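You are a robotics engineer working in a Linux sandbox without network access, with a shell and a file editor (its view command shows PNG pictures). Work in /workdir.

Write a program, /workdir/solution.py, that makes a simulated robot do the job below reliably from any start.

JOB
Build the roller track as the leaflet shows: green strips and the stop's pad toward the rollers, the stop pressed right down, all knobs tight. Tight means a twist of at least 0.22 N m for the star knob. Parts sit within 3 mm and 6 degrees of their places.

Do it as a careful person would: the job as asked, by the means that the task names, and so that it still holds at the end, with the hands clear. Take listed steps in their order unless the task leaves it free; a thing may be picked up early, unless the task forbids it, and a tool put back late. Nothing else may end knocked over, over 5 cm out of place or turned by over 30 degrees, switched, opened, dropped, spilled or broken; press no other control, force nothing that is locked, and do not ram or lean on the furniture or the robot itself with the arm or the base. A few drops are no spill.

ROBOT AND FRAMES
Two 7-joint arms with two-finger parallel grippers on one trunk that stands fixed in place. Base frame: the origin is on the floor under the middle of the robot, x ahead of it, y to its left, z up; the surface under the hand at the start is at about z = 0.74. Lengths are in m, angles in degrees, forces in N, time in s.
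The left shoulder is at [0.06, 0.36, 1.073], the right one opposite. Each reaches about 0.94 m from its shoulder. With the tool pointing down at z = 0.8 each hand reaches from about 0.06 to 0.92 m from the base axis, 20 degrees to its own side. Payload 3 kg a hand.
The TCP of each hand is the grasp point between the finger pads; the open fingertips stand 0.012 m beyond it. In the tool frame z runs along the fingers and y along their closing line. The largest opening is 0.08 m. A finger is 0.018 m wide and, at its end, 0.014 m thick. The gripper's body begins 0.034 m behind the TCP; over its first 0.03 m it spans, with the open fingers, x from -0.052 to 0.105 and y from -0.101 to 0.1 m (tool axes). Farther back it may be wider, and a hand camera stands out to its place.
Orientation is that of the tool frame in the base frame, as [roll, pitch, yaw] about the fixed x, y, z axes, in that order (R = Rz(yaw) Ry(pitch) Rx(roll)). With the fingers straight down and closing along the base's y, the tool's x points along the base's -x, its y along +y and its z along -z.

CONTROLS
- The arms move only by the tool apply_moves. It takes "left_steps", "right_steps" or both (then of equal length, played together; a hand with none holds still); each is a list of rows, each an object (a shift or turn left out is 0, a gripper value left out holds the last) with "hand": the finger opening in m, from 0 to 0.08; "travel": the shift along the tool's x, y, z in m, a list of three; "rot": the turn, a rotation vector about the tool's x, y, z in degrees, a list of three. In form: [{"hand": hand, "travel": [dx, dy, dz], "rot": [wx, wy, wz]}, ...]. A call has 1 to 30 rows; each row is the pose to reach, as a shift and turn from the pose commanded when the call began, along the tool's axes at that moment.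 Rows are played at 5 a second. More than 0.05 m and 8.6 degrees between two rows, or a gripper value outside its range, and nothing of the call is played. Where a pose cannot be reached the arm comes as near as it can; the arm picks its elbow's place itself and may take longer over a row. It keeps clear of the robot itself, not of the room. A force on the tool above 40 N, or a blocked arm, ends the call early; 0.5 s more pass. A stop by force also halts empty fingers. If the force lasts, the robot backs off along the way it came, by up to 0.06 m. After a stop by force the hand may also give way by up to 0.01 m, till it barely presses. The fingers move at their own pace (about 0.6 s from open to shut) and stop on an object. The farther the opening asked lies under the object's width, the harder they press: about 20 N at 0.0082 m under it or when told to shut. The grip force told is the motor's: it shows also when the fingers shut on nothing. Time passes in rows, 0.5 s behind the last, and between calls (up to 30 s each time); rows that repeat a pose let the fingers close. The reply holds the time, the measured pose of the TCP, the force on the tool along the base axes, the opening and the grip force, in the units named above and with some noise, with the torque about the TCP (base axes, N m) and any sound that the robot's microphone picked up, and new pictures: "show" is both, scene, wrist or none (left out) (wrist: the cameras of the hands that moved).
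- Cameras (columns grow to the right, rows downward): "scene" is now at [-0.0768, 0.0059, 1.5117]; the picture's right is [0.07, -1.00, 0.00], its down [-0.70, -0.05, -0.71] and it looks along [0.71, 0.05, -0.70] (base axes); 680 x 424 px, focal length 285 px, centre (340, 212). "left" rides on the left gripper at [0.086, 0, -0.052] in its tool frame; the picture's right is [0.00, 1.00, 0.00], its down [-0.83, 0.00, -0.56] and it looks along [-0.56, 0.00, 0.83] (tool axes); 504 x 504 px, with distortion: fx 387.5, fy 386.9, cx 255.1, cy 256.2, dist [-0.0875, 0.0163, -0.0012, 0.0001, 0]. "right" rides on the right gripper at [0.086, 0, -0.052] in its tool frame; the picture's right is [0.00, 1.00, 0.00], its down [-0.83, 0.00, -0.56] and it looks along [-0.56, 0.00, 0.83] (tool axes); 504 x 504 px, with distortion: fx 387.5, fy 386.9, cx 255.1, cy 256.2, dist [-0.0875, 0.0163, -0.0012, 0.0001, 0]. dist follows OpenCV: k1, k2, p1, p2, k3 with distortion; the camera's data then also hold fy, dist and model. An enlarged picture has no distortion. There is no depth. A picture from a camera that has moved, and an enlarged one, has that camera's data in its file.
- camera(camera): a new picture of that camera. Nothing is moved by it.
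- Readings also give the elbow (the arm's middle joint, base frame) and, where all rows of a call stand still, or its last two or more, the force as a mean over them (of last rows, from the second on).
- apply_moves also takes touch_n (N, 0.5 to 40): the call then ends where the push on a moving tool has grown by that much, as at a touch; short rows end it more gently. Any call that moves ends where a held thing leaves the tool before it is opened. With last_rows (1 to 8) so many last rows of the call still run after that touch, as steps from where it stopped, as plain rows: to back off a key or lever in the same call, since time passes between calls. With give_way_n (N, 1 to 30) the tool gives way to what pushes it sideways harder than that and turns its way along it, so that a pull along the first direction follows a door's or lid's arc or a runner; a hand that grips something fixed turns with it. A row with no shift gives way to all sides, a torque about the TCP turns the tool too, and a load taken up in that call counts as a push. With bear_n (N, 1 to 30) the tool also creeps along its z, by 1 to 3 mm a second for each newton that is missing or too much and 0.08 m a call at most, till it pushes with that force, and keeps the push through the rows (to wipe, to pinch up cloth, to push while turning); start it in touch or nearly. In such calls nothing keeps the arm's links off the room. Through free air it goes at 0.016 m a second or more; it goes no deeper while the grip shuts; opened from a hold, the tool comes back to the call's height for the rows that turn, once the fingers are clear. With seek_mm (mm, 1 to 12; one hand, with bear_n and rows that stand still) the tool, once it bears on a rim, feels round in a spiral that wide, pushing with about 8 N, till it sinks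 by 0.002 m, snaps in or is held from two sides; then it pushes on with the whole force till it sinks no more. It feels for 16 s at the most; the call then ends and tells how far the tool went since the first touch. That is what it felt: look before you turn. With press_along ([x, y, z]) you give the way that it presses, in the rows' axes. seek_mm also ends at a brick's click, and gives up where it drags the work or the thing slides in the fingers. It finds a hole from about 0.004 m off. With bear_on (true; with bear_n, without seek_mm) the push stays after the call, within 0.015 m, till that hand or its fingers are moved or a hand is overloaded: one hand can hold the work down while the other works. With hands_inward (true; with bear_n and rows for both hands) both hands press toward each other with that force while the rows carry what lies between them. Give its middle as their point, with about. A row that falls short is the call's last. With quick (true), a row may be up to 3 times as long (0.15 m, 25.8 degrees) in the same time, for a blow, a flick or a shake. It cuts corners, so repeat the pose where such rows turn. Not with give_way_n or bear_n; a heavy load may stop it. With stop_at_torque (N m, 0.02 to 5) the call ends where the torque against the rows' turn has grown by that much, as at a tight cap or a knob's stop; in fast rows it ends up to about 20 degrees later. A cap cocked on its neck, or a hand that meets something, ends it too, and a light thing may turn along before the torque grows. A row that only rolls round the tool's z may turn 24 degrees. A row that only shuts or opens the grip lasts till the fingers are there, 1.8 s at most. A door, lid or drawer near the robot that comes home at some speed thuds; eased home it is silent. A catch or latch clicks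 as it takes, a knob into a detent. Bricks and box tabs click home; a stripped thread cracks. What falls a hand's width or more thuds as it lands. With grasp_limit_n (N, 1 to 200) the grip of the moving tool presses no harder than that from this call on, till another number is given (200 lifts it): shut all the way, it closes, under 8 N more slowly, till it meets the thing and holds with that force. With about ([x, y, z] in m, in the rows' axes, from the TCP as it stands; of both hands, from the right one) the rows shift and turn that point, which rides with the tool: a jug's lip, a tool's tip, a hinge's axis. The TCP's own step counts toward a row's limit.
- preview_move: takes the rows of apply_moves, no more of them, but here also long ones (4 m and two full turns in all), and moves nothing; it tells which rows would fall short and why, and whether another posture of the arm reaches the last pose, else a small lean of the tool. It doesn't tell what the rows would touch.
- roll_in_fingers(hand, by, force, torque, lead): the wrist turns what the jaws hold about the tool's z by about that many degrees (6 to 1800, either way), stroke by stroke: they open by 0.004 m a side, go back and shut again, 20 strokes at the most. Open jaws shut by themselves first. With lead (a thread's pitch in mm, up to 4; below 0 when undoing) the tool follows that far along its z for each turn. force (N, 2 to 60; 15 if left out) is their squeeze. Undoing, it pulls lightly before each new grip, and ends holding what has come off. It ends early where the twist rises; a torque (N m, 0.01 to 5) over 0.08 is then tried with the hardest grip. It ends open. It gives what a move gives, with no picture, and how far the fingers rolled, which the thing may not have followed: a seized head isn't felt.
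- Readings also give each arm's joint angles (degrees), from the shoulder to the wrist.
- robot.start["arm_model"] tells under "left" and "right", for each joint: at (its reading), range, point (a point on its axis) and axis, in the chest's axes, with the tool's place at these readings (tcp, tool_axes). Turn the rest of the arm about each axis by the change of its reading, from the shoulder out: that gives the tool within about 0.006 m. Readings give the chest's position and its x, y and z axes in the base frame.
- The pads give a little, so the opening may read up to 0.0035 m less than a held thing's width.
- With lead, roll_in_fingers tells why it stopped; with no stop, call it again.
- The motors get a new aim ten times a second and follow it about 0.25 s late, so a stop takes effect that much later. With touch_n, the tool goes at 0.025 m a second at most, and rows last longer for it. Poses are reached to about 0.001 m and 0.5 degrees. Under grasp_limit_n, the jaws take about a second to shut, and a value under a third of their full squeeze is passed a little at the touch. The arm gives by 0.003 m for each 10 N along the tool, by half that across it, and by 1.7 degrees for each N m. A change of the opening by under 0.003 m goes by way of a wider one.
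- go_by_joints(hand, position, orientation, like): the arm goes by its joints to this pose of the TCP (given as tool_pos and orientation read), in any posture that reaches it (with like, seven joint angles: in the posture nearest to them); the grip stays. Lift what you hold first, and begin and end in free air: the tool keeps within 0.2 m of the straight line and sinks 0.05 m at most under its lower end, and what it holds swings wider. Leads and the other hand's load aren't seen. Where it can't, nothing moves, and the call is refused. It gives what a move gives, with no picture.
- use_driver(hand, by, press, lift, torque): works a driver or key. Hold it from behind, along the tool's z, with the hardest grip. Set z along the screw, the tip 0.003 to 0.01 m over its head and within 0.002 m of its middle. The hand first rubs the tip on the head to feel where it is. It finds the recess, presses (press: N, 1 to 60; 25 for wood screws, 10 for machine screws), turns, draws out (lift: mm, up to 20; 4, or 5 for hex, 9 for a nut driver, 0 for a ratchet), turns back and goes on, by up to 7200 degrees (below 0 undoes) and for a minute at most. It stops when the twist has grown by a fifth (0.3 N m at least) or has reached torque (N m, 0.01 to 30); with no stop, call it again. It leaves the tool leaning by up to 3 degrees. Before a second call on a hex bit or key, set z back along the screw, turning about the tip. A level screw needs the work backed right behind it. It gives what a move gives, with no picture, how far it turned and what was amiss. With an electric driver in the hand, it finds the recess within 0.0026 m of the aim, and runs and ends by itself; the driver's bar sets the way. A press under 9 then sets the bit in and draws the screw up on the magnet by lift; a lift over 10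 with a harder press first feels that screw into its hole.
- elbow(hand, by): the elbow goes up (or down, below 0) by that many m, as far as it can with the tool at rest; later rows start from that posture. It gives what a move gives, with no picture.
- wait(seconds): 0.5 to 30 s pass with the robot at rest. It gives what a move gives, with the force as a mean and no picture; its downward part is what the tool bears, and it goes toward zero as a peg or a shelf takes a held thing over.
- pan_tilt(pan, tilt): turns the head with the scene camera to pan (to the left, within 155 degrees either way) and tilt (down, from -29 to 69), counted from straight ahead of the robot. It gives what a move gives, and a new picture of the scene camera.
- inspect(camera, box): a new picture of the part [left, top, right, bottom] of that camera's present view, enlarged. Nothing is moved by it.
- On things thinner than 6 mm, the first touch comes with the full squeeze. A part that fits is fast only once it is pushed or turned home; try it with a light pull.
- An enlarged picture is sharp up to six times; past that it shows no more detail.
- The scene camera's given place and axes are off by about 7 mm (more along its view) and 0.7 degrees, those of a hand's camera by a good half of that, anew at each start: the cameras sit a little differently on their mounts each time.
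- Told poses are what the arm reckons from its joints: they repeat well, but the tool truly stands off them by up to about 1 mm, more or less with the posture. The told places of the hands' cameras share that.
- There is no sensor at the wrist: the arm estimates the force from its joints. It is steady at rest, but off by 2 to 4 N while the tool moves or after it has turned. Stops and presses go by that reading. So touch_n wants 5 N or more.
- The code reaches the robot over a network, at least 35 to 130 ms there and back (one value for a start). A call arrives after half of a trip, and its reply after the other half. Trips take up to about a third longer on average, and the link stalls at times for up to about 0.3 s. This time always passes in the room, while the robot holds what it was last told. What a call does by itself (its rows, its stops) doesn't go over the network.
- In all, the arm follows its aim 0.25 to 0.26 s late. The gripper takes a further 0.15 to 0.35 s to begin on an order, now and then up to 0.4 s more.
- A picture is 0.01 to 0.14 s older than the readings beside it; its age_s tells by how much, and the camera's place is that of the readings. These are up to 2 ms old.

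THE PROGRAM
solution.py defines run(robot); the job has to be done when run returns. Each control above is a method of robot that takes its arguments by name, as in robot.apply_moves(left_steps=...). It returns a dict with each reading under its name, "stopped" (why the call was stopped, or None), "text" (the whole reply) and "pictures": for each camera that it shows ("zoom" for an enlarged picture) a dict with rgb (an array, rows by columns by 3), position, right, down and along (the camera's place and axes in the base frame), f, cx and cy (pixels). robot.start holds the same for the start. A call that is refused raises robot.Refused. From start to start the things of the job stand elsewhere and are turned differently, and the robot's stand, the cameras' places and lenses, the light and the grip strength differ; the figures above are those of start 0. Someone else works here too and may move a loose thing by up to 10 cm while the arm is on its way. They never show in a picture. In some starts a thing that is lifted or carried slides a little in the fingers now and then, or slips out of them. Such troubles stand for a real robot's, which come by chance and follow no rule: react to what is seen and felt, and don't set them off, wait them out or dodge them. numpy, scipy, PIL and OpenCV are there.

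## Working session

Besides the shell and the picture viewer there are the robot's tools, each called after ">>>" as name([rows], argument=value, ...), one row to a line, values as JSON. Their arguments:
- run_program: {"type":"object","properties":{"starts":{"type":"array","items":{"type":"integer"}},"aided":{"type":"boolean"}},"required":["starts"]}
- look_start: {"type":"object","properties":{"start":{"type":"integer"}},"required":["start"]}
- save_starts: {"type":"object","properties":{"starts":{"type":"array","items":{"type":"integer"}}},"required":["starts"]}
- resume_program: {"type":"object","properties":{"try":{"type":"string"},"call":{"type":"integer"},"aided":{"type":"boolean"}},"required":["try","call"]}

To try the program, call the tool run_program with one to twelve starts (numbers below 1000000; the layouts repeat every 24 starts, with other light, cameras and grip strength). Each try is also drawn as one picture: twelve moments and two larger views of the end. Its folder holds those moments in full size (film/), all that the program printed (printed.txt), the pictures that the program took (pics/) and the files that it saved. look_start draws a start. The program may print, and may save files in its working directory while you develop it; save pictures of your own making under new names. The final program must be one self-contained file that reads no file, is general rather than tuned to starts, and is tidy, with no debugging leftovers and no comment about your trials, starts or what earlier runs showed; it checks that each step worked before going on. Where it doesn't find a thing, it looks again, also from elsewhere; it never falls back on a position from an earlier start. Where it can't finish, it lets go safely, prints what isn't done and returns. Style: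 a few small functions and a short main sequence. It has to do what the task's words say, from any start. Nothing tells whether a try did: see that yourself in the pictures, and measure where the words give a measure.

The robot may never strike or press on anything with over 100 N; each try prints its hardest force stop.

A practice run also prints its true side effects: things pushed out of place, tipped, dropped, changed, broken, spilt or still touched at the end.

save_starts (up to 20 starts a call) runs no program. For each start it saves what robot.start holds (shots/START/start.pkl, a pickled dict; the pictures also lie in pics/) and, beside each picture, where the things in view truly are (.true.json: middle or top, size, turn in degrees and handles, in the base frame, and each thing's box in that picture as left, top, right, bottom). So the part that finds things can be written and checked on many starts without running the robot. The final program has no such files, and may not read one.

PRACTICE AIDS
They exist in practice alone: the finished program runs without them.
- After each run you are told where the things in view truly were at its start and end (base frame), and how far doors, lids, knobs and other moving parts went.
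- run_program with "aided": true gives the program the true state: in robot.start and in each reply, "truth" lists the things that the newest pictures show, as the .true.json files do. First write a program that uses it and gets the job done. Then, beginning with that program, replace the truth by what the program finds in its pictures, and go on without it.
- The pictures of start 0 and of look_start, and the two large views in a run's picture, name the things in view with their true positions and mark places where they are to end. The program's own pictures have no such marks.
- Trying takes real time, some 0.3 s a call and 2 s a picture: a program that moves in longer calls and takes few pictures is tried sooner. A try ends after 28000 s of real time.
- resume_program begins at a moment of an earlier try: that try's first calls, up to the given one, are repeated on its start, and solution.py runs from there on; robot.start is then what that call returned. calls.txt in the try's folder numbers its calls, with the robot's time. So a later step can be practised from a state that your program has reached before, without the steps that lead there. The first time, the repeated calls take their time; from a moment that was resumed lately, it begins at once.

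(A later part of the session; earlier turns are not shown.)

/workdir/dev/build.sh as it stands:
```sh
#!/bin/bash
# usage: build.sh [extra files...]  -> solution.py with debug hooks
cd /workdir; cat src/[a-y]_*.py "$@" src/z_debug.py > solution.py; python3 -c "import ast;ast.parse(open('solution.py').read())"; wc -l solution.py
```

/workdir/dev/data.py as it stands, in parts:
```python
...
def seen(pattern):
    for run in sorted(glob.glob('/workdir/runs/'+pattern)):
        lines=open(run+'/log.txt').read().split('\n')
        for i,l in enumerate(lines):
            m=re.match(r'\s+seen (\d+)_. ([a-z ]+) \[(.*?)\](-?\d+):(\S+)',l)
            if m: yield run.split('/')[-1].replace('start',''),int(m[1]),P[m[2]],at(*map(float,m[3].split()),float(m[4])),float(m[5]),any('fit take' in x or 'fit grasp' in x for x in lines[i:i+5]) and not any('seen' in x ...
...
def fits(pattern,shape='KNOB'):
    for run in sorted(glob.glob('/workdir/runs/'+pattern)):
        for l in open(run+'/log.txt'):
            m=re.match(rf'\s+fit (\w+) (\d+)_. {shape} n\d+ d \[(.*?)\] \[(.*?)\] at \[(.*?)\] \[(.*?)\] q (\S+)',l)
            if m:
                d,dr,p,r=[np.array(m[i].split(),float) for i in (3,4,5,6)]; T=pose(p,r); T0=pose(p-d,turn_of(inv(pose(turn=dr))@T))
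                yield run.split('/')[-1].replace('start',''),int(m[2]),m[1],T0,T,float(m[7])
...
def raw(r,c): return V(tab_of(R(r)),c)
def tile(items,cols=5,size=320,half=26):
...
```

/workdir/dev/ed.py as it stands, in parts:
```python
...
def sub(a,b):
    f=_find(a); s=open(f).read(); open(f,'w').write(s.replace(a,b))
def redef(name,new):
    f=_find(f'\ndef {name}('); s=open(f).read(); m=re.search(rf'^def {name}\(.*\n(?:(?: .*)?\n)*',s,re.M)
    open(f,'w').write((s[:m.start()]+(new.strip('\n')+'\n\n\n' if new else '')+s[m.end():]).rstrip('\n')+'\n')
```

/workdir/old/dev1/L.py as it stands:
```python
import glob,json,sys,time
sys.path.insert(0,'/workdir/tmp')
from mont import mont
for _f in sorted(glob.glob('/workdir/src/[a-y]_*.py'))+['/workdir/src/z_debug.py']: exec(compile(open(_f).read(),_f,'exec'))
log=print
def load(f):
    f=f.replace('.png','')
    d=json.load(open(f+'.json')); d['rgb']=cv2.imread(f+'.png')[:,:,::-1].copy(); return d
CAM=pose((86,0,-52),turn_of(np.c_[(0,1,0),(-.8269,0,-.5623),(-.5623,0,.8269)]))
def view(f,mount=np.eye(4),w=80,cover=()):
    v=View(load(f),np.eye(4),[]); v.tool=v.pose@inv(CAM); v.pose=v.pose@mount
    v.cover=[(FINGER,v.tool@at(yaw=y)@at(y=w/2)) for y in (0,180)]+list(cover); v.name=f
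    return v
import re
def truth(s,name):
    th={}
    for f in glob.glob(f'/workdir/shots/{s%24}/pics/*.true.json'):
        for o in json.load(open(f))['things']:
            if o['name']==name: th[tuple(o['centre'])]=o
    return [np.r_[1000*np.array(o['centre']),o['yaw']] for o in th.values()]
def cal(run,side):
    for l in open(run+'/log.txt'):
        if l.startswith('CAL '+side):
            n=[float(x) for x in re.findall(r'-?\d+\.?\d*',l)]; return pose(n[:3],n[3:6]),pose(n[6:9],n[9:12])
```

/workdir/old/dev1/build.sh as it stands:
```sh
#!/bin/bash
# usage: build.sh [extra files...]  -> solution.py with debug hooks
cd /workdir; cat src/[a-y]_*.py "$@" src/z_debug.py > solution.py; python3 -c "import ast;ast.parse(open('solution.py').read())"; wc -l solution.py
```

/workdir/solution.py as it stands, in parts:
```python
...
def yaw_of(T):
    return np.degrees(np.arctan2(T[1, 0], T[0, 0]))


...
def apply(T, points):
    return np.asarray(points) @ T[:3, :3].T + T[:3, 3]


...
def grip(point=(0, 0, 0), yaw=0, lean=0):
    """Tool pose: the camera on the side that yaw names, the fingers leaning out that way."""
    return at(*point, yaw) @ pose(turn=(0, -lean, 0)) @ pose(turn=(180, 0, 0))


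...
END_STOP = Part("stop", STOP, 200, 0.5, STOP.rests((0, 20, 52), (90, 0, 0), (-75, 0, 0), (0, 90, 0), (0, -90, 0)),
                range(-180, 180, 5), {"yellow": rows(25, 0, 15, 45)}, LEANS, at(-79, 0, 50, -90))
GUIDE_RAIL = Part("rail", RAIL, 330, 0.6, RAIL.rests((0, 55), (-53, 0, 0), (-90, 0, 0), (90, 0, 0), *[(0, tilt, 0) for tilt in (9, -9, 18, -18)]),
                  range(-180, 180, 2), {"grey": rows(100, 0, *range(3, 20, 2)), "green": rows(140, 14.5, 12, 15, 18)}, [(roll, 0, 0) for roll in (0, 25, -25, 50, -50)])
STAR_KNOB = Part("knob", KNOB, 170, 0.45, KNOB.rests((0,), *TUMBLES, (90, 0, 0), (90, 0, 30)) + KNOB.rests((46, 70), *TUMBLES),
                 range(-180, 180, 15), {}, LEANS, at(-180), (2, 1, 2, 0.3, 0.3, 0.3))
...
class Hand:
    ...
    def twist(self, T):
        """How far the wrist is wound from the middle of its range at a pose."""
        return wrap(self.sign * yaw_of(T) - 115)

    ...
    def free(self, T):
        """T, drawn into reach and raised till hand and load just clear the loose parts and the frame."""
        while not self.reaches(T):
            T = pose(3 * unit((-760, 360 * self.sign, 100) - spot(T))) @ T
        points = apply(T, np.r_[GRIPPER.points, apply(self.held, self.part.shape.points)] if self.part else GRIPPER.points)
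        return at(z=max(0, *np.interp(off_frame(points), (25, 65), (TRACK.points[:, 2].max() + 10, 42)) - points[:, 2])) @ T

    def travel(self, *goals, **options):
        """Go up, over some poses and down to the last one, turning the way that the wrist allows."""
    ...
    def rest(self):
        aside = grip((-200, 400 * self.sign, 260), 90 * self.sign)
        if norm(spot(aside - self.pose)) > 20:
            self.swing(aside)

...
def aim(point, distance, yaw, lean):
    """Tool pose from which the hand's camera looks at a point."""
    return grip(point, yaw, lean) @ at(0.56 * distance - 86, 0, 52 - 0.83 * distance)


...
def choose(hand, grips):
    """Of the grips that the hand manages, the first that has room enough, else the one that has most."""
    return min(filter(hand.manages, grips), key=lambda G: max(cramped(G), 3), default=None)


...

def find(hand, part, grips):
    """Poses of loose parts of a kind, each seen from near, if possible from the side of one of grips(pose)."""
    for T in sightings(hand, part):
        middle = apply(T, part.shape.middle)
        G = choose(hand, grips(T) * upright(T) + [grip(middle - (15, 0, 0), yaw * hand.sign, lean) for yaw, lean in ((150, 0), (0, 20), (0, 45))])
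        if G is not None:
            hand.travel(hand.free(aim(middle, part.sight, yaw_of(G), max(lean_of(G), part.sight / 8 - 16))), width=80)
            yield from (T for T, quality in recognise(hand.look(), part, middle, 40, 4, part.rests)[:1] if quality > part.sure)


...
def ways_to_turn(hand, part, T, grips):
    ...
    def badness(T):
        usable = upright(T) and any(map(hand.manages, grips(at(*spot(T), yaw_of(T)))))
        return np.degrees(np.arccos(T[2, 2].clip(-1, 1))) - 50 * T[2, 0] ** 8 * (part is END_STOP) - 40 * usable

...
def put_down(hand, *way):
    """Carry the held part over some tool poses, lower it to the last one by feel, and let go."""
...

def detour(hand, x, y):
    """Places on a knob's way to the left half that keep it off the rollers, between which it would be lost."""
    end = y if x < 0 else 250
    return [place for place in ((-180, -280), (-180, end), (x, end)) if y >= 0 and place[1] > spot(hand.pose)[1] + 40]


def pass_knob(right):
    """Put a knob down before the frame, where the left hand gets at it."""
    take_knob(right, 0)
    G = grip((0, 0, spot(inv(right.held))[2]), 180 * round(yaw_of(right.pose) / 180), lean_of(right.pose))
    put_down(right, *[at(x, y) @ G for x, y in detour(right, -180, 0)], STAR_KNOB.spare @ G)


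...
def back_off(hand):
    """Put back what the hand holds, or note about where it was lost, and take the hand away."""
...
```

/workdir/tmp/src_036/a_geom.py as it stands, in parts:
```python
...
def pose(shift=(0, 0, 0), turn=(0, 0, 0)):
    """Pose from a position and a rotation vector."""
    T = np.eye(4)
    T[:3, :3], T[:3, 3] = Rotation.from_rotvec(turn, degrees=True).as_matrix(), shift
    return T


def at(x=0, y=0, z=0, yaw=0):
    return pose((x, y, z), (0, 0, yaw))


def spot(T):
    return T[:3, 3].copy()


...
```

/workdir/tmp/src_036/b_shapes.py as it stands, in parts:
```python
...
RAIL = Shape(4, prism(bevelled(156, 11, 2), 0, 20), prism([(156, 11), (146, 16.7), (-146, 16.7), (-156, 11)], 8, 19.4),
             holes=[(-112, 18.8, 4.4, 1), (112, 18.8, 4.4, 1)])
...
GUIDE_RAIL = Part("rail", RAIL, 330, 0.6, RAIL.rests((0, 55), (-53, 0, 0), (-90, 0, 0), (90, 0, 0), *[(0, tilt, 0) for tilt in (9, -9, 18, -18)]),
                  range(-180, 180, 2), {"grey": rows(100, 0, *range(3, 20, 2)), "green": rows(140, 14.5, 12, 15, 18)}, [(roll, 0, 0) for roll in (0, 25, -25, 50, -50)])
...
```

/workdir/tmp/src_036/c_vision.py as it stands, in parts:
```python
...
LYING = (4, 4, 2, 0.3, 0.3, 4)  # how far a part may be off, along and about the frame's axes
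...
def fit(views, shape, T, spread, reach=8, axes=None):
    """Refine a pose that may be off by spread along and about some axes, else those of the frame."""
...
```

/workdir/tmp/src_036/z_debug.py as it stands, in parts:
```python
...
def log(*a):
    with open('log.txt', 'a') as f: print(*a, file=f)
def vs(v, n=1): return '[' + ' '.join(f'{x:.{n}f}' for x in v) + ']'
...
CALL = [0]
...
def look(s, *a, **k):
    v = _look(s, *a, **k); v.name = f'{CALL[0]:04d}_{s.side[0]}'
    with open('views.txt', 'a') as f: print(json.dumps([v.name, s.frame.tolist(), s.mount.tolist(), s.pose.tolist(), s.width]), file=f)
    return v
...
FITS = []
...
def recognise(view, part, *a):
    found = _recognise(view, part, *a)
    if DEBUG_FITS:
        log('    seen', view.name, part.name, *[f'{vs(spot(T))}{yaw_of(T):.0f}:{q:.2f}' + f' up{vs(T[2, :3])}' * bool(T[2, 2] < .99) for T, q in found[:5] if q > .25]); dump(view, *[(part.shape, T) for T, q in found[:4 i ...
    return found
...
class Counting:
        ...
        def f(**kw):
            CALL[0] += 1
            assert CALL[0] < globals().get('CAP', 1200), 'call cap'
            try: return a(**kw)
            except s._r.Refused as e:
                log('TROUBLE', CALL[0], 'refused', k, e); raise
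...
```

View /workdir/tmp/m.jpg

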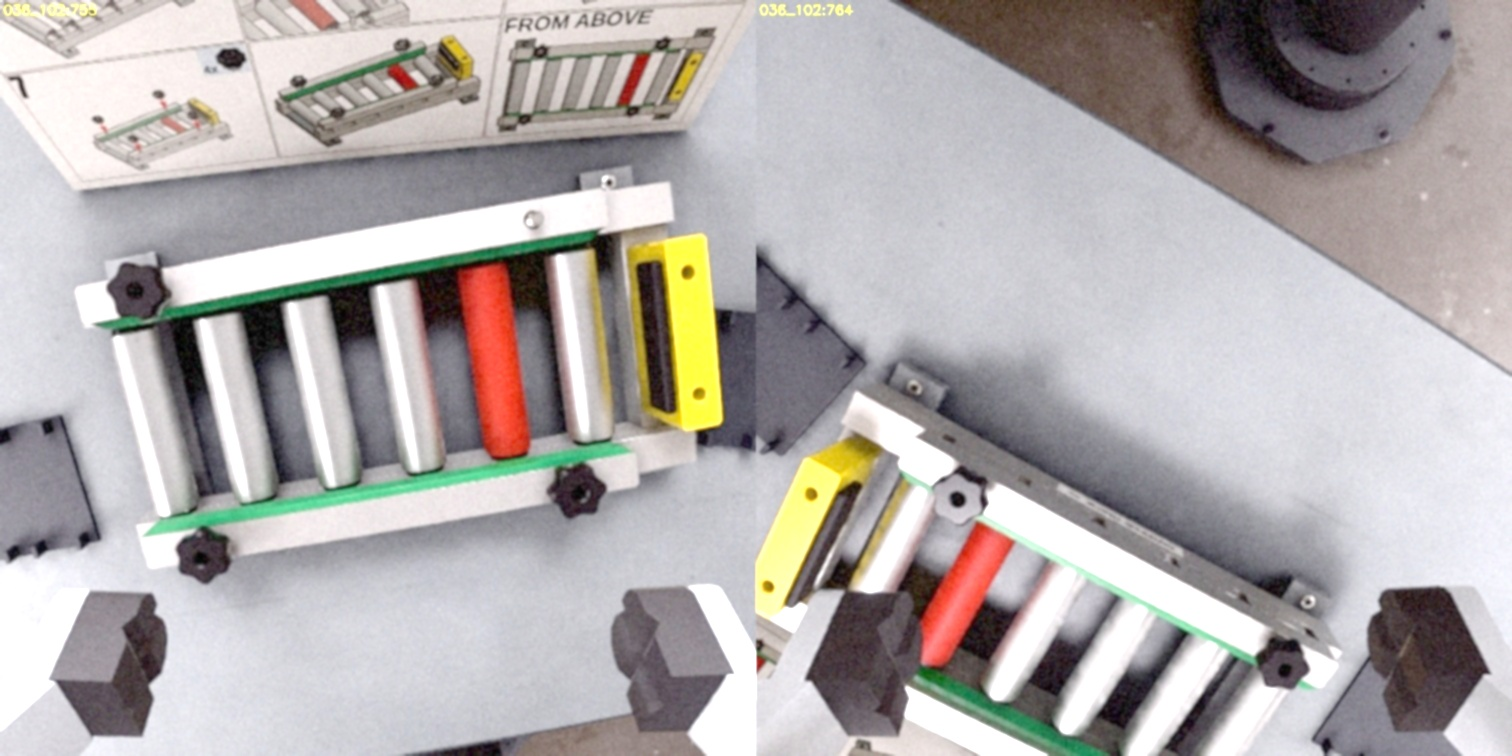

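```bash
cd /workdir && cat dev/data.py | head -70; cat dev/ed.py; cat dev/resume.sh dev/lost.sh; sed -n 1,200p dev/t37.py
```

```text
"""all recorded looks: run, call, kind, part, pose, quality, the built parts at that time"""
import L,copy
from L import *
P={p.name:p for p in (STEEL_ROLLER,BRAKE_ROLLER,END_STOP,GUIDE_RAIL,STAR_KNOB)}
def tab_of(run):
    rows=[json.loads(l) for l in open(run+'/views.txt')]
    pics=[f for f in sorted(glob.glob(run+'/pics/*.png'),key=lambda f:int(os.path.basename(f).split('_')[0])) if not os.path.basename(f).startswith('000')]
    if len(pics)>len(rows): pics=pics[-len(rows):]
    return {int(n[:4]):(f,np.array(F),np.array(M),np.array(Q),w,n) for (n,F,M,Q,w),f in zip(rows,pics)}
BARE=copy.deepcopy(TRACK.__dict__)
def set_track(run,call):
    st=[s for s in map(json.loads,open(run+'/states.txt')) if s['call']<call][-1]
    TRACK.__dict__.update(copy.deepcopy(BARE))
    for n,T in st['built']:
        T=np.array(T); x,y,z=spot(T)
        TRACK.add(getattr(L,n),{'ROLLER':at(0,28*round(y/28),40),'STOP':STOP_SEAT,'RAIL':at(79*np.sign(x),0,50,90*np.sign(x)),'KNOB':T}[n])
def R(r): return glob.glob('/workdir/runs/'+r.replace('_','_start'))[0]
def get(r,call): set_track(R(r),call); return V(tab_of(R(r)),call)
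def seen(pattern):
    for run in sorted(glob.glob('/workdir/runs/'+pattern)):
        lines=open(run+'/log.txt').read().split('\n')
        for i,l in enumerate(lines):
            m=re.match(r'\s+seen (\d+)_. ([a-z ]+) \[(.*?)\](-?\d+):(\S+)',l)
            if m: yield run.split('/')[-1].replace('start',''),int(m[1]),P[m[2]],at(*map(float,m[3].split()),float(m[4])),float(m[5]),any('fit take' in x or 'fit grasp' in x for x in lines[i:i+5]) and not any('seen' in x for x in lines[i+1:i+4])
def centre(v):
    e,d=spot(v.pose),v.pose[:3,2]; return e-d*e[2]/d[2]
def show(found,n=3): return ' '.join(f'{vs(spot(T),0)}{yaw_of(T):.0f} up{vs(T[2,:3],2)}:{q:.2f}' for T,q in found[:n])
def fits(pattern,shape='KNOB'):
    for run in sorted(glob.glob('/workdir/runs/'+pattern)):
        for l in open(run+'/log.txt'):
            m=re.match(rf'\s+fit (\w+) (\d+)_. {shape} n\d+ d \[(.*?)\] \[(.*?)\] at \[(.*?)\] \[(.*?)\] q (\S+)',l)
            if m:
                d,dr,p,r=[np.array(m[i].split(),float) for i in (3,4,5,6)]; T=pose(p,r); T0=pose(p-d,turn_of(inv(pose(turn=dr))@T))
                yield run.split('/')[-1].replace('start',''),int(m[2]),m[1],T0,T,float(m[7])
from functools import lru_cache
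tab_of=lru_cache(None)(tab_of)
def raw(r,c): return V(tab_of(R(r)),c)
def tile(items,cols=5,size=320,half=26):
    ims=[]
    for v,sh,T,txt in items:
        m=apply(T,sh.middle); k=size/2/(half*v.lens[0,0]/norm(m-spot(v.pose))); u=v.project(m)
        A=np.array([[k,0,size/2-k*u[0]],[0,k,size/2-k*u[1]]]); im=cv2.warpAffine(v.rgb,A,(size,size),flags=cv2.INTER_CUBIC); im=(255*(im.clip(0,255)/255)**.65).astype(np.uint8)[:,:,::-1].copy()
        Q=apply(T,v.outline(sh,T)[0])
        for p in v.project(Q[v.shows(Q)])*k+A[:,2]: cv2.circle(im,tuple((p*16).astype(int).tolist()),16,(0,0,255),-1,cv2.LINE_AA,4)
        cv2.putText(im,txt,(3,14),0,.45,(0,255,255),1); ims.append(im)
    ims+=[0*ims[0]]*(-len(ims)%cols); cv2.imwrite('/workdir/tmp/m.jpg',np.vstack([np.hstack(ims[i:i+cols]) for i in range(0,len(ims),cols)]))
import re,glob
def _find(a):
    fs=[f for f in glob.glob('/workdir/src/[a-y]_*.py') if a in open(f).read()]; assert len(fs)==1,(a,fs); return fs[0]
def sub(a,b):
    f=_find(a); s=open(f).read(); open(f,'w').write(s.replace(a,b))
def redef(name,new):
    f=_find(f'\ndef {name}('); s=open(f).read(); m=re.search(rf'^def {name}\(.*\n(?:(?: .*)?\n)*',s,re.M)
    open(f,'w').write((s[:m.start()]+(new.strip('\n')+'\n\n\n' if new else '')+s[m.end():]).rstrip('\n')+'\n')
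#!/bin/bash
# resume.sh RUNDIR STEP [UNTIL] [extra files]  -> builds solution.py, prints the call to resume at
cd /workdir
python3 - "$1" "$2" "${3:-99}" <<'P'
import json,sys
s=[x for x in map(json.loads,open(f'runs/{sys.argv[1]}/states.txt')) if x['step']==int(sys.argv[2])][0]
open('tmp/resume.py','w').write(f'\nRESUME={s!r}\nUNTIL={sys.argv[3]}\n'); print('call',s['call'])
P
dev/build.sh tmp/resume.py "${@:4}"
#!/bin/bash
# lost.sh RUNDIR OLDSTEP NEWSTEP UNTIL CALL HANDINDEX PART X Y : resume right after a loss
cd /workdir
python3 - "$@" <<'P'
import json,sys
r,old,new,until,call,h,part,x,y=sys.argv[1:]
s=[x for x in map(json.loads,open(f'runs/{r}/states.txt')) if x['step']==int(old)][0]; s['step']=int(new); s['call']=int(call); s['left_at']={}
open('tmp/resume.py','w').write(f'''
RESUME={s!r}
UNTIL={until}
def PRE(*hands):
    h=hands[{h}]; h.part,h.source,h.held={part},grip(({x},{y},20)),grip(); back_off(h)
''')
P
dev/build.sh tmp/resume.py
import mock,random
from mock import *
def hook(R):
    if R.n==2:
        k=0
        for p in R.parts:
            m=apply(p[1],p[0].shape.middle)
            if p[0] is STAR_KNOB: k+=1; p[1]=at(*m[:2],0,random.uniform(0,360))@p[0].rests[(1,1,2,4,1)[k]]
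            if p[0] is END_STOP: p[1]=at(*m[:2],0,random.uniform(0,360))@p[0].rests[random.choice((1,2))]
            if p[0] is GUIDE_RAIL: p[1]=at(*m[:2],0,yaw_of(p[1]))@p[0].rests[random.choice((1,2,3))]
    print(' ',R.step) if R.n in (8,11,12,13,16,18,20) else 0
HOOK.append(hook)
for n in map(int,sys.argv[1:]): random.seed(n); dry(n)
```

```bash
cd /workdir/dev && export OMP_NUM_THREADS=1 && cat > t50.py <<'E'
from data import *
FL=at(z=10)@pose(turn=(0,180,0))@at(z=-10)
def both(r,c,T,spread=LYING):
    v=raw(r,c); a,qa=fit([v],RAIL,T,spread,6); b,qb=fit([v],RAIL,T@FL,spread,6)
    e=spot(inv(T)@v.pose)
    return f'{r}:{c} eye{vs(e,0)} up {qa:.2f} flip {qb:.2f} d {qa-qb:+.2f}'
out=[]
for r,c,p,T,q,near in seen('036*'):
    if p is GUIDE_RAIL and q>.6: 
        s=both(r,c,T); out.append(s)
out.sort(key=lambda s:float(s.split()[-1]))
print(len(out)); print('\n'.join(out[:14])); print('\n'.join(out[14::8]))
print()
out=[both(r,c,T,(2,2,1,.3,.3,1)) for r,c,k,T0,T,q in fits('036*','RAIL') if k=='grasp']
out.sort(key=lambda s:float(s.split()[-1])); print('\n'.join(out[:5]+out[5::6]))
E
python3 t50.py
```

```text
72
036_102:213 eye[-54 -63 333] up 0.76 flip 0.89 d -0.13
036_102:215 eye[-46 4 337] up 0.82 flip 0.94 d -0.12
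036_104:256 eye[170 77 413] up 0.81 flip 0.92 d -0.11
036_104:244 eye[49 -2 333] up 0.94 flip 0.96 d -0.02
036_98:245 eye[49 1 339] up 0.93 flip 0.95 d -0.01
036_107:184 eye[-48 3 330] up 0.95 flip 0.95 d +0.00
036_104:258 eye[48 -2 334] up 0.94 flip 0.93 d +0.01
036_99:227 eye[50 3 331] up 0.94 flip 0.94 d +0.01
036_102:197 eye[-47 5 337] up 0.97 flip 0.95 d +0.02
036_104:181 eye[-50 5 332] up 0.97 flip 0.95 d +0.02
036_104:270 eye[49 -3 334] up 0.94 flip 0.93 d +0.02
036_105:237 eye[50 3 340] up 0.99 flip 0.96 d +0.02
036_107:186 eye[-51 3 330] up 0.96 flip 0.95 d +0.02
036_103:199 eye[-50 -2 333] up 0.98 flip 0.95 d +0.03
036_96:190 eye[-50 3 328] up 0.99 flip 0.96 d +0.03
036_103:183 eye[-50 -3 333] up 0.99 flip 0.95 d +0.04
036_96:236 eye[49 2 329] up 0.99 flip 0.95 d +0.04
036_106:182 eye[-48 -3 332] up 0.99 flip 0.94 d +0.05
036_100:229 eye[50 4 329] up 0.99 flip 0.93 d +0.06
036_101:186 eye[-181 148 413] up 0.80 flip 0.59 d +0.20
036_103:247 eye[36 153 421] up 0.94 flip 0.65 d +0.29
036_99:225 eye[134 177 411] up 0.87 flip 0.51 d +0.36

036_102:218 eye[-82 4 69] up 0.70 flip 0.96 d -0.27
036_103:186 eye[-83 -5 65] up 0.05 flip 0.03 d +0.01
036_104:247 eye[86 -10 66] up 0.03 flip 0.01 d +0.02
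036_106:185 eye[-83 -4 65] up 0.77 flip 0.57 d +0.19
036_107:189 eye[-84 4 64] up 0.79 flip 0.57 d +0.22
036_103:202 eye[-83 -3 65] up 0.79 flip 0.57 d +0.23
036_98:185 eye[-87 0 67] up 0.83 flip 0.57 d +0.26
036_96:239 eye[83 1 62] up 0.86 flip 0.57 d +0.29
036_101:263 eye[86 4 73] up 0.88 flip 0.56 d +0.32
036_99:183 eye[-84 1 70] up 0.93 flip 0.57 d +0.36
```

```bash
cd /workdir/dev && export OMP_NUM_THREADS=1 && python3 - <<'E'
from ed import *
sub('''(-53, 0, 0), (-90, 0, 0), (90, 0, 0), *[(0, tilt, 0)''','''*[(roll, 0, 0) for roll in (-53, -90, 90, 180)], *[(0, tilt, 0)''')
sub('''for roll in (0, 25, -25, 50, -50)]''','''for roll in (0, 27, -27, 50, -50)]''')
sub('''def find(hand, part, grips):''','''def which_way_up(hand, T):
    """From above, a rail looks much the same upside down: tell its pose by a look from the side."""
    across = np.cross(T[:3, 0], (0, 0, 1))
    hand.travel(hand.free(pose(np.copysign(150, -across[0]) * across) @ hand.pose))
    view = hand.look()
    return max(T, T @ pose((0, 0, 20), (0, 180, 0)), key=lambda T: fit([view], RAIL, T, LYING)[1] + 0.04 * T[2, 2])


def find(hand, part, grips):''')
sub('''            yield from (T for T, quality in recognise(hand.look(), part, middle, 40, 4, part.rests)[:1] if quality > part.sure)
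''','''            for T, quality in recognise(hand.look(), part, middle, 40, 4, part.rests)[:1]:
                if quality > part.sure:
                    yield which_way_up(hand, T) if part is GUIDE_RAIL else T
''')
sub('''- 50 * T[2, 0] ** 8 * (part is END_STOP) - 40 * usable''','''- 50 * T[2, 0] ** 8 * (part is END_STOP) - 10 * T[2, 1] * (part is GUIDE_RAIL) - 40 * usable''')
redef('detour','''
def detour(hand, x, y):
    """Places on a knob's way that keep it low and beside the frame: between the rollers it would be lost."""
    entry = (-180, y) if x < 0 else (x, 250 if y > 0 else -280)
    return [(-180, end) for end in (-280, 250) if (spot(hand.pose)[1] / end > 0.8) != (entry[1] == end)] + [entry]
''')
sub('''put_down(right, *[at(x, y) @ G for x, y in detour(right, -180, 0)], STAR_KNOB.spare @ G)''','''put_down(right, *[at(x, y) @ G for x, y in detour(right, *spot(STAR_KNOB.spare)[:2])])''')
E
cat >> ../src/z_debug.py <<'E'
_which = which_way_up
def which_way_up(hand, T):
    FITS.clear(); T1 = _which(hand, T)
    log('    way up', f'{CALL[0]:04d}_{hand.side[0]}', *[f'up{f[0][2, 2]:+.1f}:{f[1]:.2f}' for f in FITS[-2:]], 'kept' if T1 is T else 'FLIPPED'); return T1
E
grep -n "recognise\|refit\|def fit\|L\.\w* *=" mock.py | head; cd ..; dev/lost.sh 036_start102 11 11 12 204 0 GUIDE_RAIL -212 144; sed -i 's/^UNTIL=12/UNTIL=12\nCAP=330/' solution.py
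```

```text
5:Hand.note=L._note; L.check=L._check; L.job=L._job
64:def recognise(view,part,point,span,count,rests):
67:def refit(views,part,T,spread,**k):
77:H={}; HOOK=[]; _lower=lower; L.lower=lambda h,d,*a,**k: d if d<-10 else _lower(h,d,*a,**k)
78:L.find_frame,L.recognise,L.refit,L.attempt=find_frame,recognise,refit,attempt; L.fit=lambda *a:(at(),0)
81:    R=Robot(n); built.clear(); TRACK.__dict__.update(copy.deepcopy(FR.__dict__)); left_at.clear(); barred.clear(); said=[]; L.print=lambda *a:said.append(' '.join(a)); L._run(R)
1128 solution.py
```

>>> resume_program(try="036_start102", call=204)

```text
start 102: the program ran to its end; ended at 461 s after 60 calls; force stops 0; side effects: none; picture: runs/037_start102/film.png
truly, at the start (base frame, m): steel roller middle [0.783, 0.378, 0.76], turned -88.0 degrees; steel roller middle [0.786, 0.263, 0.76], turned -88.0 degrees; steel roller middle [0.774, -0.25, 0.76], turned -106.0 degrees; steel roller middle [0.759, -0.305, 0.76], turned -106.0 degrees; brake roller middle [0.785, 0.321, 0.76], turned -88.0 degrees; steel roller middle [0.743, -0.361, 0.76], turned -106.0 degrees; guide rail middle [0.615, 0.156, 0.75], turned -82.0 degrees; guide rail middle [0.585, -0.186, 0.75], turned -89.0 degrees; star knob middle [0.599, -0.451, 0.751], turned -87.0 degrees; star knob middle [0.654, -0.476, 0.751], turned -121.0 degrees; star knob middle [0.784, -0.466, 0.751], turned -107.0 degrees; star knob middle [0.889, -0.418, 0.751], turned -112.0 degrees; end stop middle [0.79, 0.469, 0.766], turned -56.0 degrees; roller cradle middle [0.759, -0.305, 0.749], turned -106.0 degrees
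truly, at the end (base frame, m): steel roller middle [0.827, 0.096, 0.78], turned -90.0 degrees; steel roller middle [0.827, 0.152, 0.78], turned -90.0 degrees; steel roller middle [0.827, -0.128, 0.78], turned -90.0 degrees; steel roller middle [0.827, -0.016, 0.78], turned -90.0 degrees; brake roller middle [0.828, -0.072, 0.78], turned -90.0 degrees; steel roller middle [0.826, 0.04, 0.78], turned -90.0 degrees; guide rail middle [0.903, 0.012, 0.802], turned -90.0 degrees; guide rail middle [0.585, -0.186, 0.75], turned -89.0 degrees; star knob middle [0.599, -0.451, 0.751], turned -87.0 degrees; star knob middle [0.654, -0.476, 0.751], turned -121.0 degrees; star knob middle [0.784, -0.466, 0.751], turned -107.0 degrees; star knob middle [0.889, -0.418, 0.751], turned -112.0 degrees; end stop middle [0.827, -0.174, 0.802], turned -90.0 degrees; roller cradle middle [0.759, -0.305, 0.749], turned -106.0 degrees; roller cradle middle [0.784, 0.318, 0.749], turned -88.0 degrees
Not done: fit_near_rail, pass_knob, start_knob, tighten_knob
```

```bash
cd /workdir && dev/lb 037_start102 204 240 | cut -c1-150
```

```text
 #207 l 354.9 [-245.2 123.3 69.1] -126.7 0.1 F [-0.4 2.2 -2.7] w 3.8 0.2
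 #208 l 356.3 [-245.5 123.4 128.6] -126.7 0.1 F [-1.8 2.8 0.1] w 3.8 0
STEP 11 fit_far_rail left call 208 16:30:51
 #209 l 358.6 [-244.2 123.4 200.2] -126.6 0.4 F [-3.1 3.6 -0.4] w 80.1 0
 #210 l 363.2 [-199.8 400.3 260.3] 89.9 0.3 F [-0.5 0.4 2.4] w 80.1 0
 #211 l 367 [-223.4 135.9 251.4] -179.8 25.1 F [-1.2 2.5 -0.2] w 80.1 0.1
 seen 0212_l rail [-225.8 98.7 0.1]-133:0.84
 #213 l 370.3 [-332.7 237.9 250.8] -179.8 25.1 F [-0.3 2.2 0.6] w 80.1 0
 way up 0214_l up+1:0.85 up-1:0.91 kept
 #215 l 375.7 [-227.3 93.3 253.2] 47 25 F [1.4 1.3 1.1] w 80.1 0.2
 seen 0216_l rail [-226.6 97.5 -0.1]-133:0.83
 #217 l 379.1 [-337.1 195.4 253.4] 47.1 25 F [0.5 -1 0.1] w 80.1 0
 way up 0218_l up+1:0.83 up-1:0.76 kept
 #219 l 383.2 [-224.1 96.1 61.9] 47.1 0.2 F [1 -2.2 1.5] w 44.1 0
 #220 l 385.6 [-223.2 96 17] 47.1 0.2 F [-0.2 1.9 1.5] w 44.1 0.1
  grasp 0221_l RAIL n2 d [0 0 -0.1] [0 0 0] at [-226.6 97.6 -0.2] [0 0 -133] q 0.69
 #222 l 387.6 [-223.3 96.1 17.1] 47.1 0.2 F [-1.1 2.4 1.4] w 27.3 40.4
 #223 l 394.2 [-247.3 114.9 97.4] -137 0.4 F [-1.9 6.6 -5.3] w 27.3 40.9
 #224 l 398.8 [-31.7 52.9 101.9] -96.4 0.2 F [-3 6.7 -5.2] w 27.3 41.2
  m 0225_l RAIL n2 d [-1.1 0.1 -0.2] [-0.2 0 0] at [-29.9 53.8 84.5] [-0.3 0.1 83.5] q 0.77 F[0.8 0.4 -0.2]0.67
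 #226 l 400.6 [-29.9 54.8 81.4] -95.4 0.3 F [-3.7 6 -4.7] w 27.3 41.2
  m 0227_l RAIL n2 d [0 0 -0.3] [0 0 0] at [-28.1 55.8 63.7] [-0.1 0.3 84.6] q 0.73 F[0.8 0.4 0.1]0.64
 #228 l 402.9 [-29.3 53.7 72.2] -95.4 0.1 F [-1.4 0.3 2.1] w 27.3 41.3
  m 0229_l RAIL n2 d [-0.2 0.1 0.3] [0.2 0 0.1] at [-27.7 54.8 54.8] [0.2 -0.3 84.6] q 0.78 F[0.7 0.4 0]0.62
 #230 l 404.9 [-29.5 53.9 72.2] -95.3 0.1 F [0.3 1.6 -0.1] w 37.4 0.1
 #231 l 406.3 [-29.1 54.5 129.6] -95.4 0.3 F [0.4 1.2 0.1] w 37.4 0
 #232 l 407.8 [-29.5 54.2 200.7] -95.4 0.2 F [-0.5 1.2 -0.5] w 80.1 0
 #233 l 415.3 [-23.5 215.9 216.6] -5.4 31.9 F [2.9 -5.8 4.1] w 80.1 0.1
 #234 r 417.4 [-53.3 -104.4 215] -5.3 32.1 F [0.4 -1.9 1] w 79.8 0.3
 #235 l 418.6 [-26 185.6 155.9] -5.4 31.9 F [3.5 -6.4 2.4] w 80.1 0.1
 #235 r 418.6 [-50.6 -75.2 155.3] -5.5 32.1 F [1.7 -1.9 0.8] w 79.8 0.1
  m 0236_l RAIL n2 d [0 -3 1.3] [0 0 0.1] at [-27.7 51.8 56.1] [0.1 -0.3 84.7] q 0.73 F[0.2 0 -0.2]0.70 F[0.2 0 -0.3]0.70
 #238 l 420.6 [-26 180.8 117.9] -5.3 31.9 F [4.4 -4.9 4.6] w 80.1 0.1
 #238 r 420.6 [-49.9 -75.3 115.6] -5.5 32 F [1 -2.4 1.3] w 79.8 0.1
 #239 l 422.4 [-26 181.2 88.5] -5.3 31.9 F [0.2 -0.5 -1.1] w 80.1 0.1
 #239 r 422.4 [-50.1 -75.9 86.4] -5.5 32.3 F [-0.1 0.1 0.1] w 79.8 0
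 #240 l 425.4 [-26.6 173.5 86.6] -5.3 31.3 F [1.2 17.5 -2.9] w 80.1 0.6
 #240 r 425.4 [-46.7 -67.6 85.6] -5.8 31.6 F [-3.3 -16.6 0] w 80.1 0.5
```

```bash
cd /workdir/dev && export OMP_NUM_THREADS=1 && cat > t51.py <<'E'
from data import *
FL=pose((0,0,20),(0,180,0)); T=at(-226.6,97.5,0,-133); items=[]
for r,c in [('037_102',212),('037_102',214),('037_102',218),('037_102',221)]:
    v=raw(r,c)
    for U in T,T@FL:
        a,q=fit([v],RAIL,U,LYING); items.append((v,RAIL,a,f'{c} up{U[2,2]:.0f} {q:.2f} eye{vs(spot(inv(T)@v.pose),0)} z{spot(a)[2]:.1f}'))
tile(items[::2]+items[1::2],4,380,45)
E
python3 t51.py
```

```text
(no output)
```

View /workdir/tmp/m.jpg

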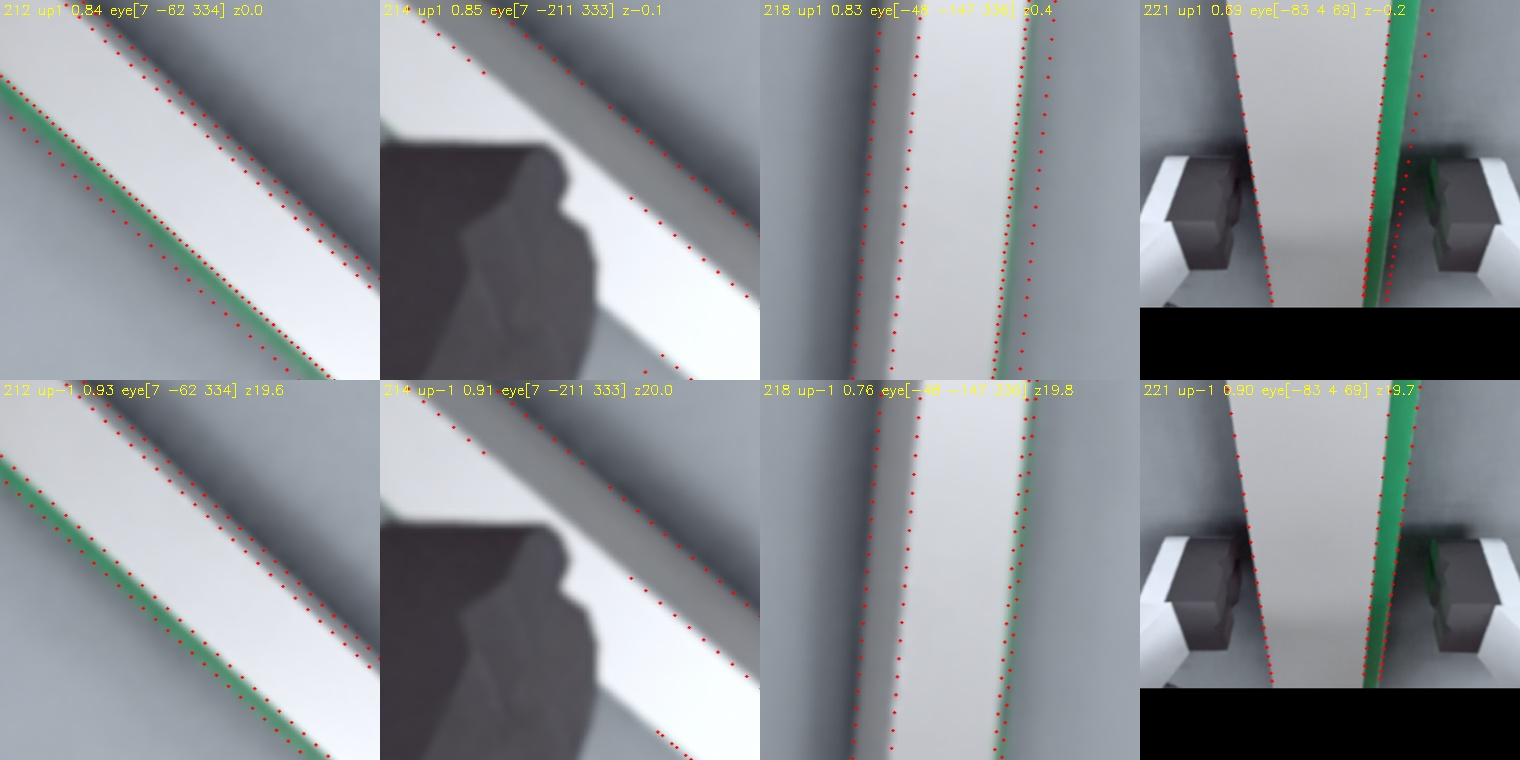

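```bash
cd /workdir && dev/lost.sh 036_start102 11 11 11 204 0 GUIDE_RAIL -212 144 >/dev/null; cat >> solution.py <<'E'
def PRE(left, right):
    h=left; h.part,h.source,h.held=GUIDE_RAIL,grip((-212,144,20)),grip(); back_off(h)
    FL=pose((0,0,20),(0,180,0))
    for h,T in (left,at(-226.6,97.5,0,-133)),(right,at(-242,-198,0,-89)):
        if h is right:
            T=next(find(h,GUIDE_RAIL,lambda T:[T@grip((0,3,17))]))
        for side in 90,-90:
            for d,lean in (260,0),(180,0),(180,12):
                G=aim(apply(T,RAIL.middle),d,yaw_of(T)+side,lean)
                if abs(h.twist(G))>160: G=aim(apply(T,RAIL.middle),d,yaw_of(T)+side+5,lean)
                h.travel(h.free(G),width=80); v=h.look()
                log('TEST',CALL[0],h.side,side,d,lean,*[f'{fit([v],RAIL,U,LYING)[1]:.2f}' for U in (T,T@FL)])
        h.rest()
E
```

```text
(no output)
```

>>> resume_program(try="036_start102", call=204)

```text
start 102: the program ran to its end; ended at 419 s after 37 calls; force stops 0; side effects: none; picture: runs/038_start102/film.png
truly, at the start (base frame, m): steel roller middle [0.783, 0.378, 0.76], turned -88.0 degrees; steel roller middle [0.786, 0.263, 0.76], turned -88.0 degrees; steel roller middle [0.774, -0.25, 0.76], turned -106.0 degrees; steel roller middle [0.759, -0.305, 0.76], turned -106.0 degrees; brake roller middle [0.785, 0.321, 0.76], turned -88.0 degrees; steel roller middle [0.743, -0.361, 0.76], turned -106.0 degrees; guide rail middle [0.615, 0.156, 0.75], turned -82.0 degrees; guide rail middle [0.585, -0.186, 0.75], turned -89.0 degrees; star knob middle [0.599, -0.451, 0.751], turned -87.0 degrees; star knob middle [0.654, -0.476, 0.751], turned -121.0 degrees; star knob middle [0.784, -0.466, 0.751], turned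 -107.0 degrees; star knob middle [0.889, -0.418, 0.751], turned -112.0 degrees; end stop middle [0.79, 0.469, 0.766], turned -56.0 degrees; roller cradle middle [0.759, -0.305, 0.749], turned -106.0 degrees
truly, at the end (base frame, m): steel roller middle [0.827, 0.096, 0.78], turned -90.0 degrees; steel roller middle [0.827, 0.152, 0.78], turned -90.0 degrees; steel roller middle [0.827, -0.128, 0.78], turned -90.0 degrees; steel roller middle [0.827, -0.016, 0.78], turned -90.0 degrees; brake roller middle [0.828, -0.072, 0.78], turned -90.0 degrees; steel roller middle [0.826, 0.04, 0.78], turned -90.0 degrees; guide rail middle [0.602, 0.107, 0.75], turned 47.0 degrees; guide rail middle [0.585, -0.186, 0.75], turned -89.0 degrees; star knob middle [0.599, -0.451, 0.751], turned -87.0 degrees; star knob middle [0.654, -0.476, 0.751], turned -121.0 degrees; star knob middle [0.784, -0.466, 0.751], turned -107.0 degrees; star knob middle [0.889, -0.418, 0.751], turned -112.0 degrees; end stop middle [0.827, -0.174, 0.802], turned -90.0 degrees; roller cradle middle [0.759, -0.305, 0.749], turned -106.0 degrees; roller cradle middle [0.784, 0.318, 0.749], turned -88.0 degrees
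Not done: fit_far_rail, fit_near_rail, pass_knob, start_knob, tighten_knob
```

```bash
cd /workdir && grep -E "TEST|TROUBLE|way up" runs/038_start102/log.txt
```

```text
TEST 211 left 90 260 0 0.72 0.91
TEST 213 left 90 180 0 0.58 0.99
TEST 215 left 90 180 12 0.75 0.99
TEST 217 left -90 260 0 0.80 1.00
TEST 219 left -90 180 0 0.80 1.00
TEST 221 left -90 180 12 0.84 0.97
    way up 0227_r up+1.0:0.90 up-1.0:0.92 kept
TEST 229 right 90 260 0 0.73 0.91
TEST 231 right 90 180 0 0.57 0.98
TEST 233 right 90 180 12 0.79 0.96
TEST 235 right -90 260 0 0.81 1.00
TEST 237 right -90 180 0 0.80 1.00
TEST 239 right -90 180 12 0.81 0.93
```

```bash
cd /workdir/dev && export OMP_NUM_THREADS=1 && grep seen ../runs/038_start102/log.txt; cat > t51.py <<'E'
from data import *
FL=pose((0,0,20),(0,180,0)); items=[]
TR=[T for r,c,p,T,q,n in seen('038*')][-1]; TL=at(-226.6,97.5,0,-133)
for r,c,T in [('038_102',213,TL),('038_102',219,TL),('038_102',231,TR),('038_102',237,TR)]:
    v=raw(r,c)
    for U in T,T@FL:
        a,q=fit([v],RAIL,U,LYING); items.append((v,RAIL,a,f'{c} up{U[2,2]:.0f} {q:.2f} eye{vs(spot(inv(T)@v.pose),0)} z{spot(a)[2]:.1f}'))
tile(items[::2]+items[1::2],4,330,45)
E
python3 t51.py
```

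```text
    seen 0225_r rail [-226.8 96.7 0.1]-133:0.86
```

View /workdir/tmp/m.jpg

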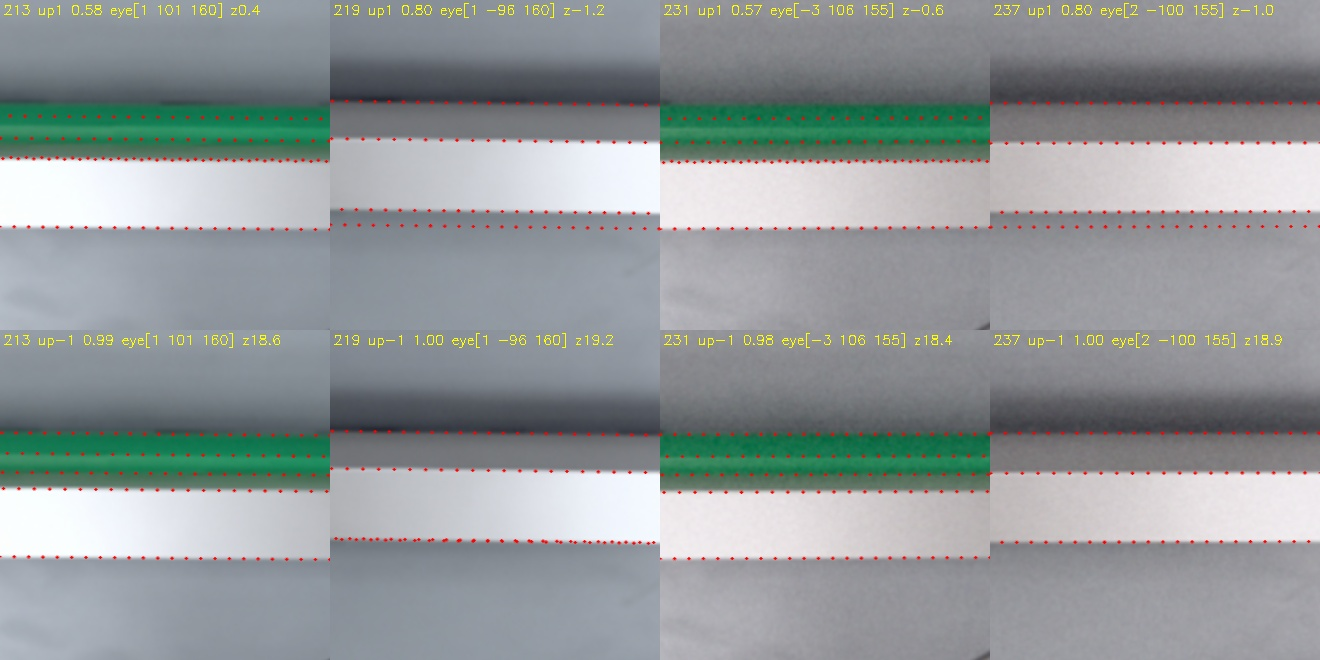

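```bash
cd /workdir/dev && export OMP_NUM_THREADS=1 && python3 - <<'E'
from ed import *
redef('which_way_up','''
def which_way_up(hand, T):
    """From above, a rail looks much the same upside down: tell its pose by a look from the side of its strip."""
    yaw = yaw_of(T) + np.copysign(90, T[2, 2])
    aims = [aim(apply(T, RAIL.middle), 180, yaw + aside, 0) for aside in (0, 25, -25)]
    hand.travel(choose(hand, map(hand.free, aims)))
    view = hand.look()
    return max(T, T @ pose((0, 0, 20), (0, 180, 0)), key=lambda T: fit([view], RAIL, T, LYING)[1] + 0.06 * T[2, 2])
''')
E
cd ..; dev/lost.sh 036_start102 11 11 12 204 0 GUIDE_RAIL -212 144; sed -i 's/^UNTIL=12/UNTIL=12\nCAP=300/' solution.py
```

```text
1129 solution.py
```

>>> resume_program(try="036_start102", call=204)

```text
start 102: the program ran to its end; ended at 664 s after 95 calls; force stops 0; side effects: none; picture: runs/039_start102/film.png
truly, at the start (base frame, m): steel roller middle [0.783, 0.378, 0.76], turned -88.0 degrees; steel roller middle [0.786, 0.263, 0.76], turned -88.0 degrees; steel roller middle [0.774, -0.25, 0.76], turned -106.0 degrees; steel roller middle [0.759, -0.305, 0.76], turned -106.0 degrees; brake roller middle [0.785, 0.321, 0.76], turned -88.0 degrees; steel roller middle [0.743, -0.361, 0.76], turned -106.0 degrees; guide rail middle [0.615, 0.156, 0.75], turned -82.0 degrees; guide rail middle [0.585, -0.186, 0.75], turned -89.0 degrees; star knob middle [0.599, -0.451, 0.751], turned -87.0 degrees; star knob middle [0.654, -0.476, 0.751], turned -121.0 degrees; star knob middle [0.784, -0.466, 0.751], turned -107.0 degrees; star knob middle [0.889, -0.418, 0.751], turned -112.0 degrees; end stop middle [0.79, 0.469, 0.766], turned -56.0 degrees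; roller cradle middle [0.759, -0.305, 0.749], turned -106.0 degrees
truly, at the end (base frame, m): steel roller middle [0.827, 0.096, 0.78], turned -90.0 degrees; steel roller middle [0.827, 0.152, 0.78], turned -90.0 degrees; steel roller middle [0.827, -0.128, 0.78], turned -90.0 degrees; steel roller middle [0.827, -0.016, 0.78], turned -90.0 degrees; brake roller middle [0.828, -0.072, 0.78], turned -90.0 degrees; steel roller middle [0.826, 0.04, 0.78], turned -90.0 degrees; guide rail middle [0.686, 0.084, 0.754], turned 92.0 degrees; guide rail middle [0.585, -0.186, 0.75], turned -89.0 degrees; star knob middle [0.599, -0.451, 0.751], turned -87.0 degrees; star knob middle [0.654, -0.476, 0.751], turned -121.0 degrees; star knob middle [0.784, -0.466, 0.751], turned -107.0 degrees; star knob middle [0.889, -0.418, 0.751], turned -112.0 degrees; end stop middle [0.827, -0.174, 0.802], turned -90.0 degrees; roller cradle middle [0.784, 0.318, 0.749], turned -88.0 degrees; roller cradle middle [0.759, -0.305, 0.749], turned -106.0 degrees
fit_far_rail: stopped in row 19 (left hand): the held thing left the tool; the commanded pose is now the measured one
fit_far_rail: the rail has slipped out
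fit_far_rail: a pose is out of reach
fit_far_rail: a pose is out of reach
uler("xyz", degrees=True).tolist()))
        ^^^^^^^^^^^^^^^^^^^^^^^^^^^^^^^^^^^^^^^^^^^^^^^^^^^^^^^^^^^^^^^^^^^^^^^^^^^^^^^^^^^
  File "solution.py", line 1116, in f
    assert CALL[0] < globals().get('CAP', 1200), 'call cap'
           ^^^^^^^^^^^^^^^^^^^^^^^^^^^^^^^^^^^^
AssertionError: call cap
```

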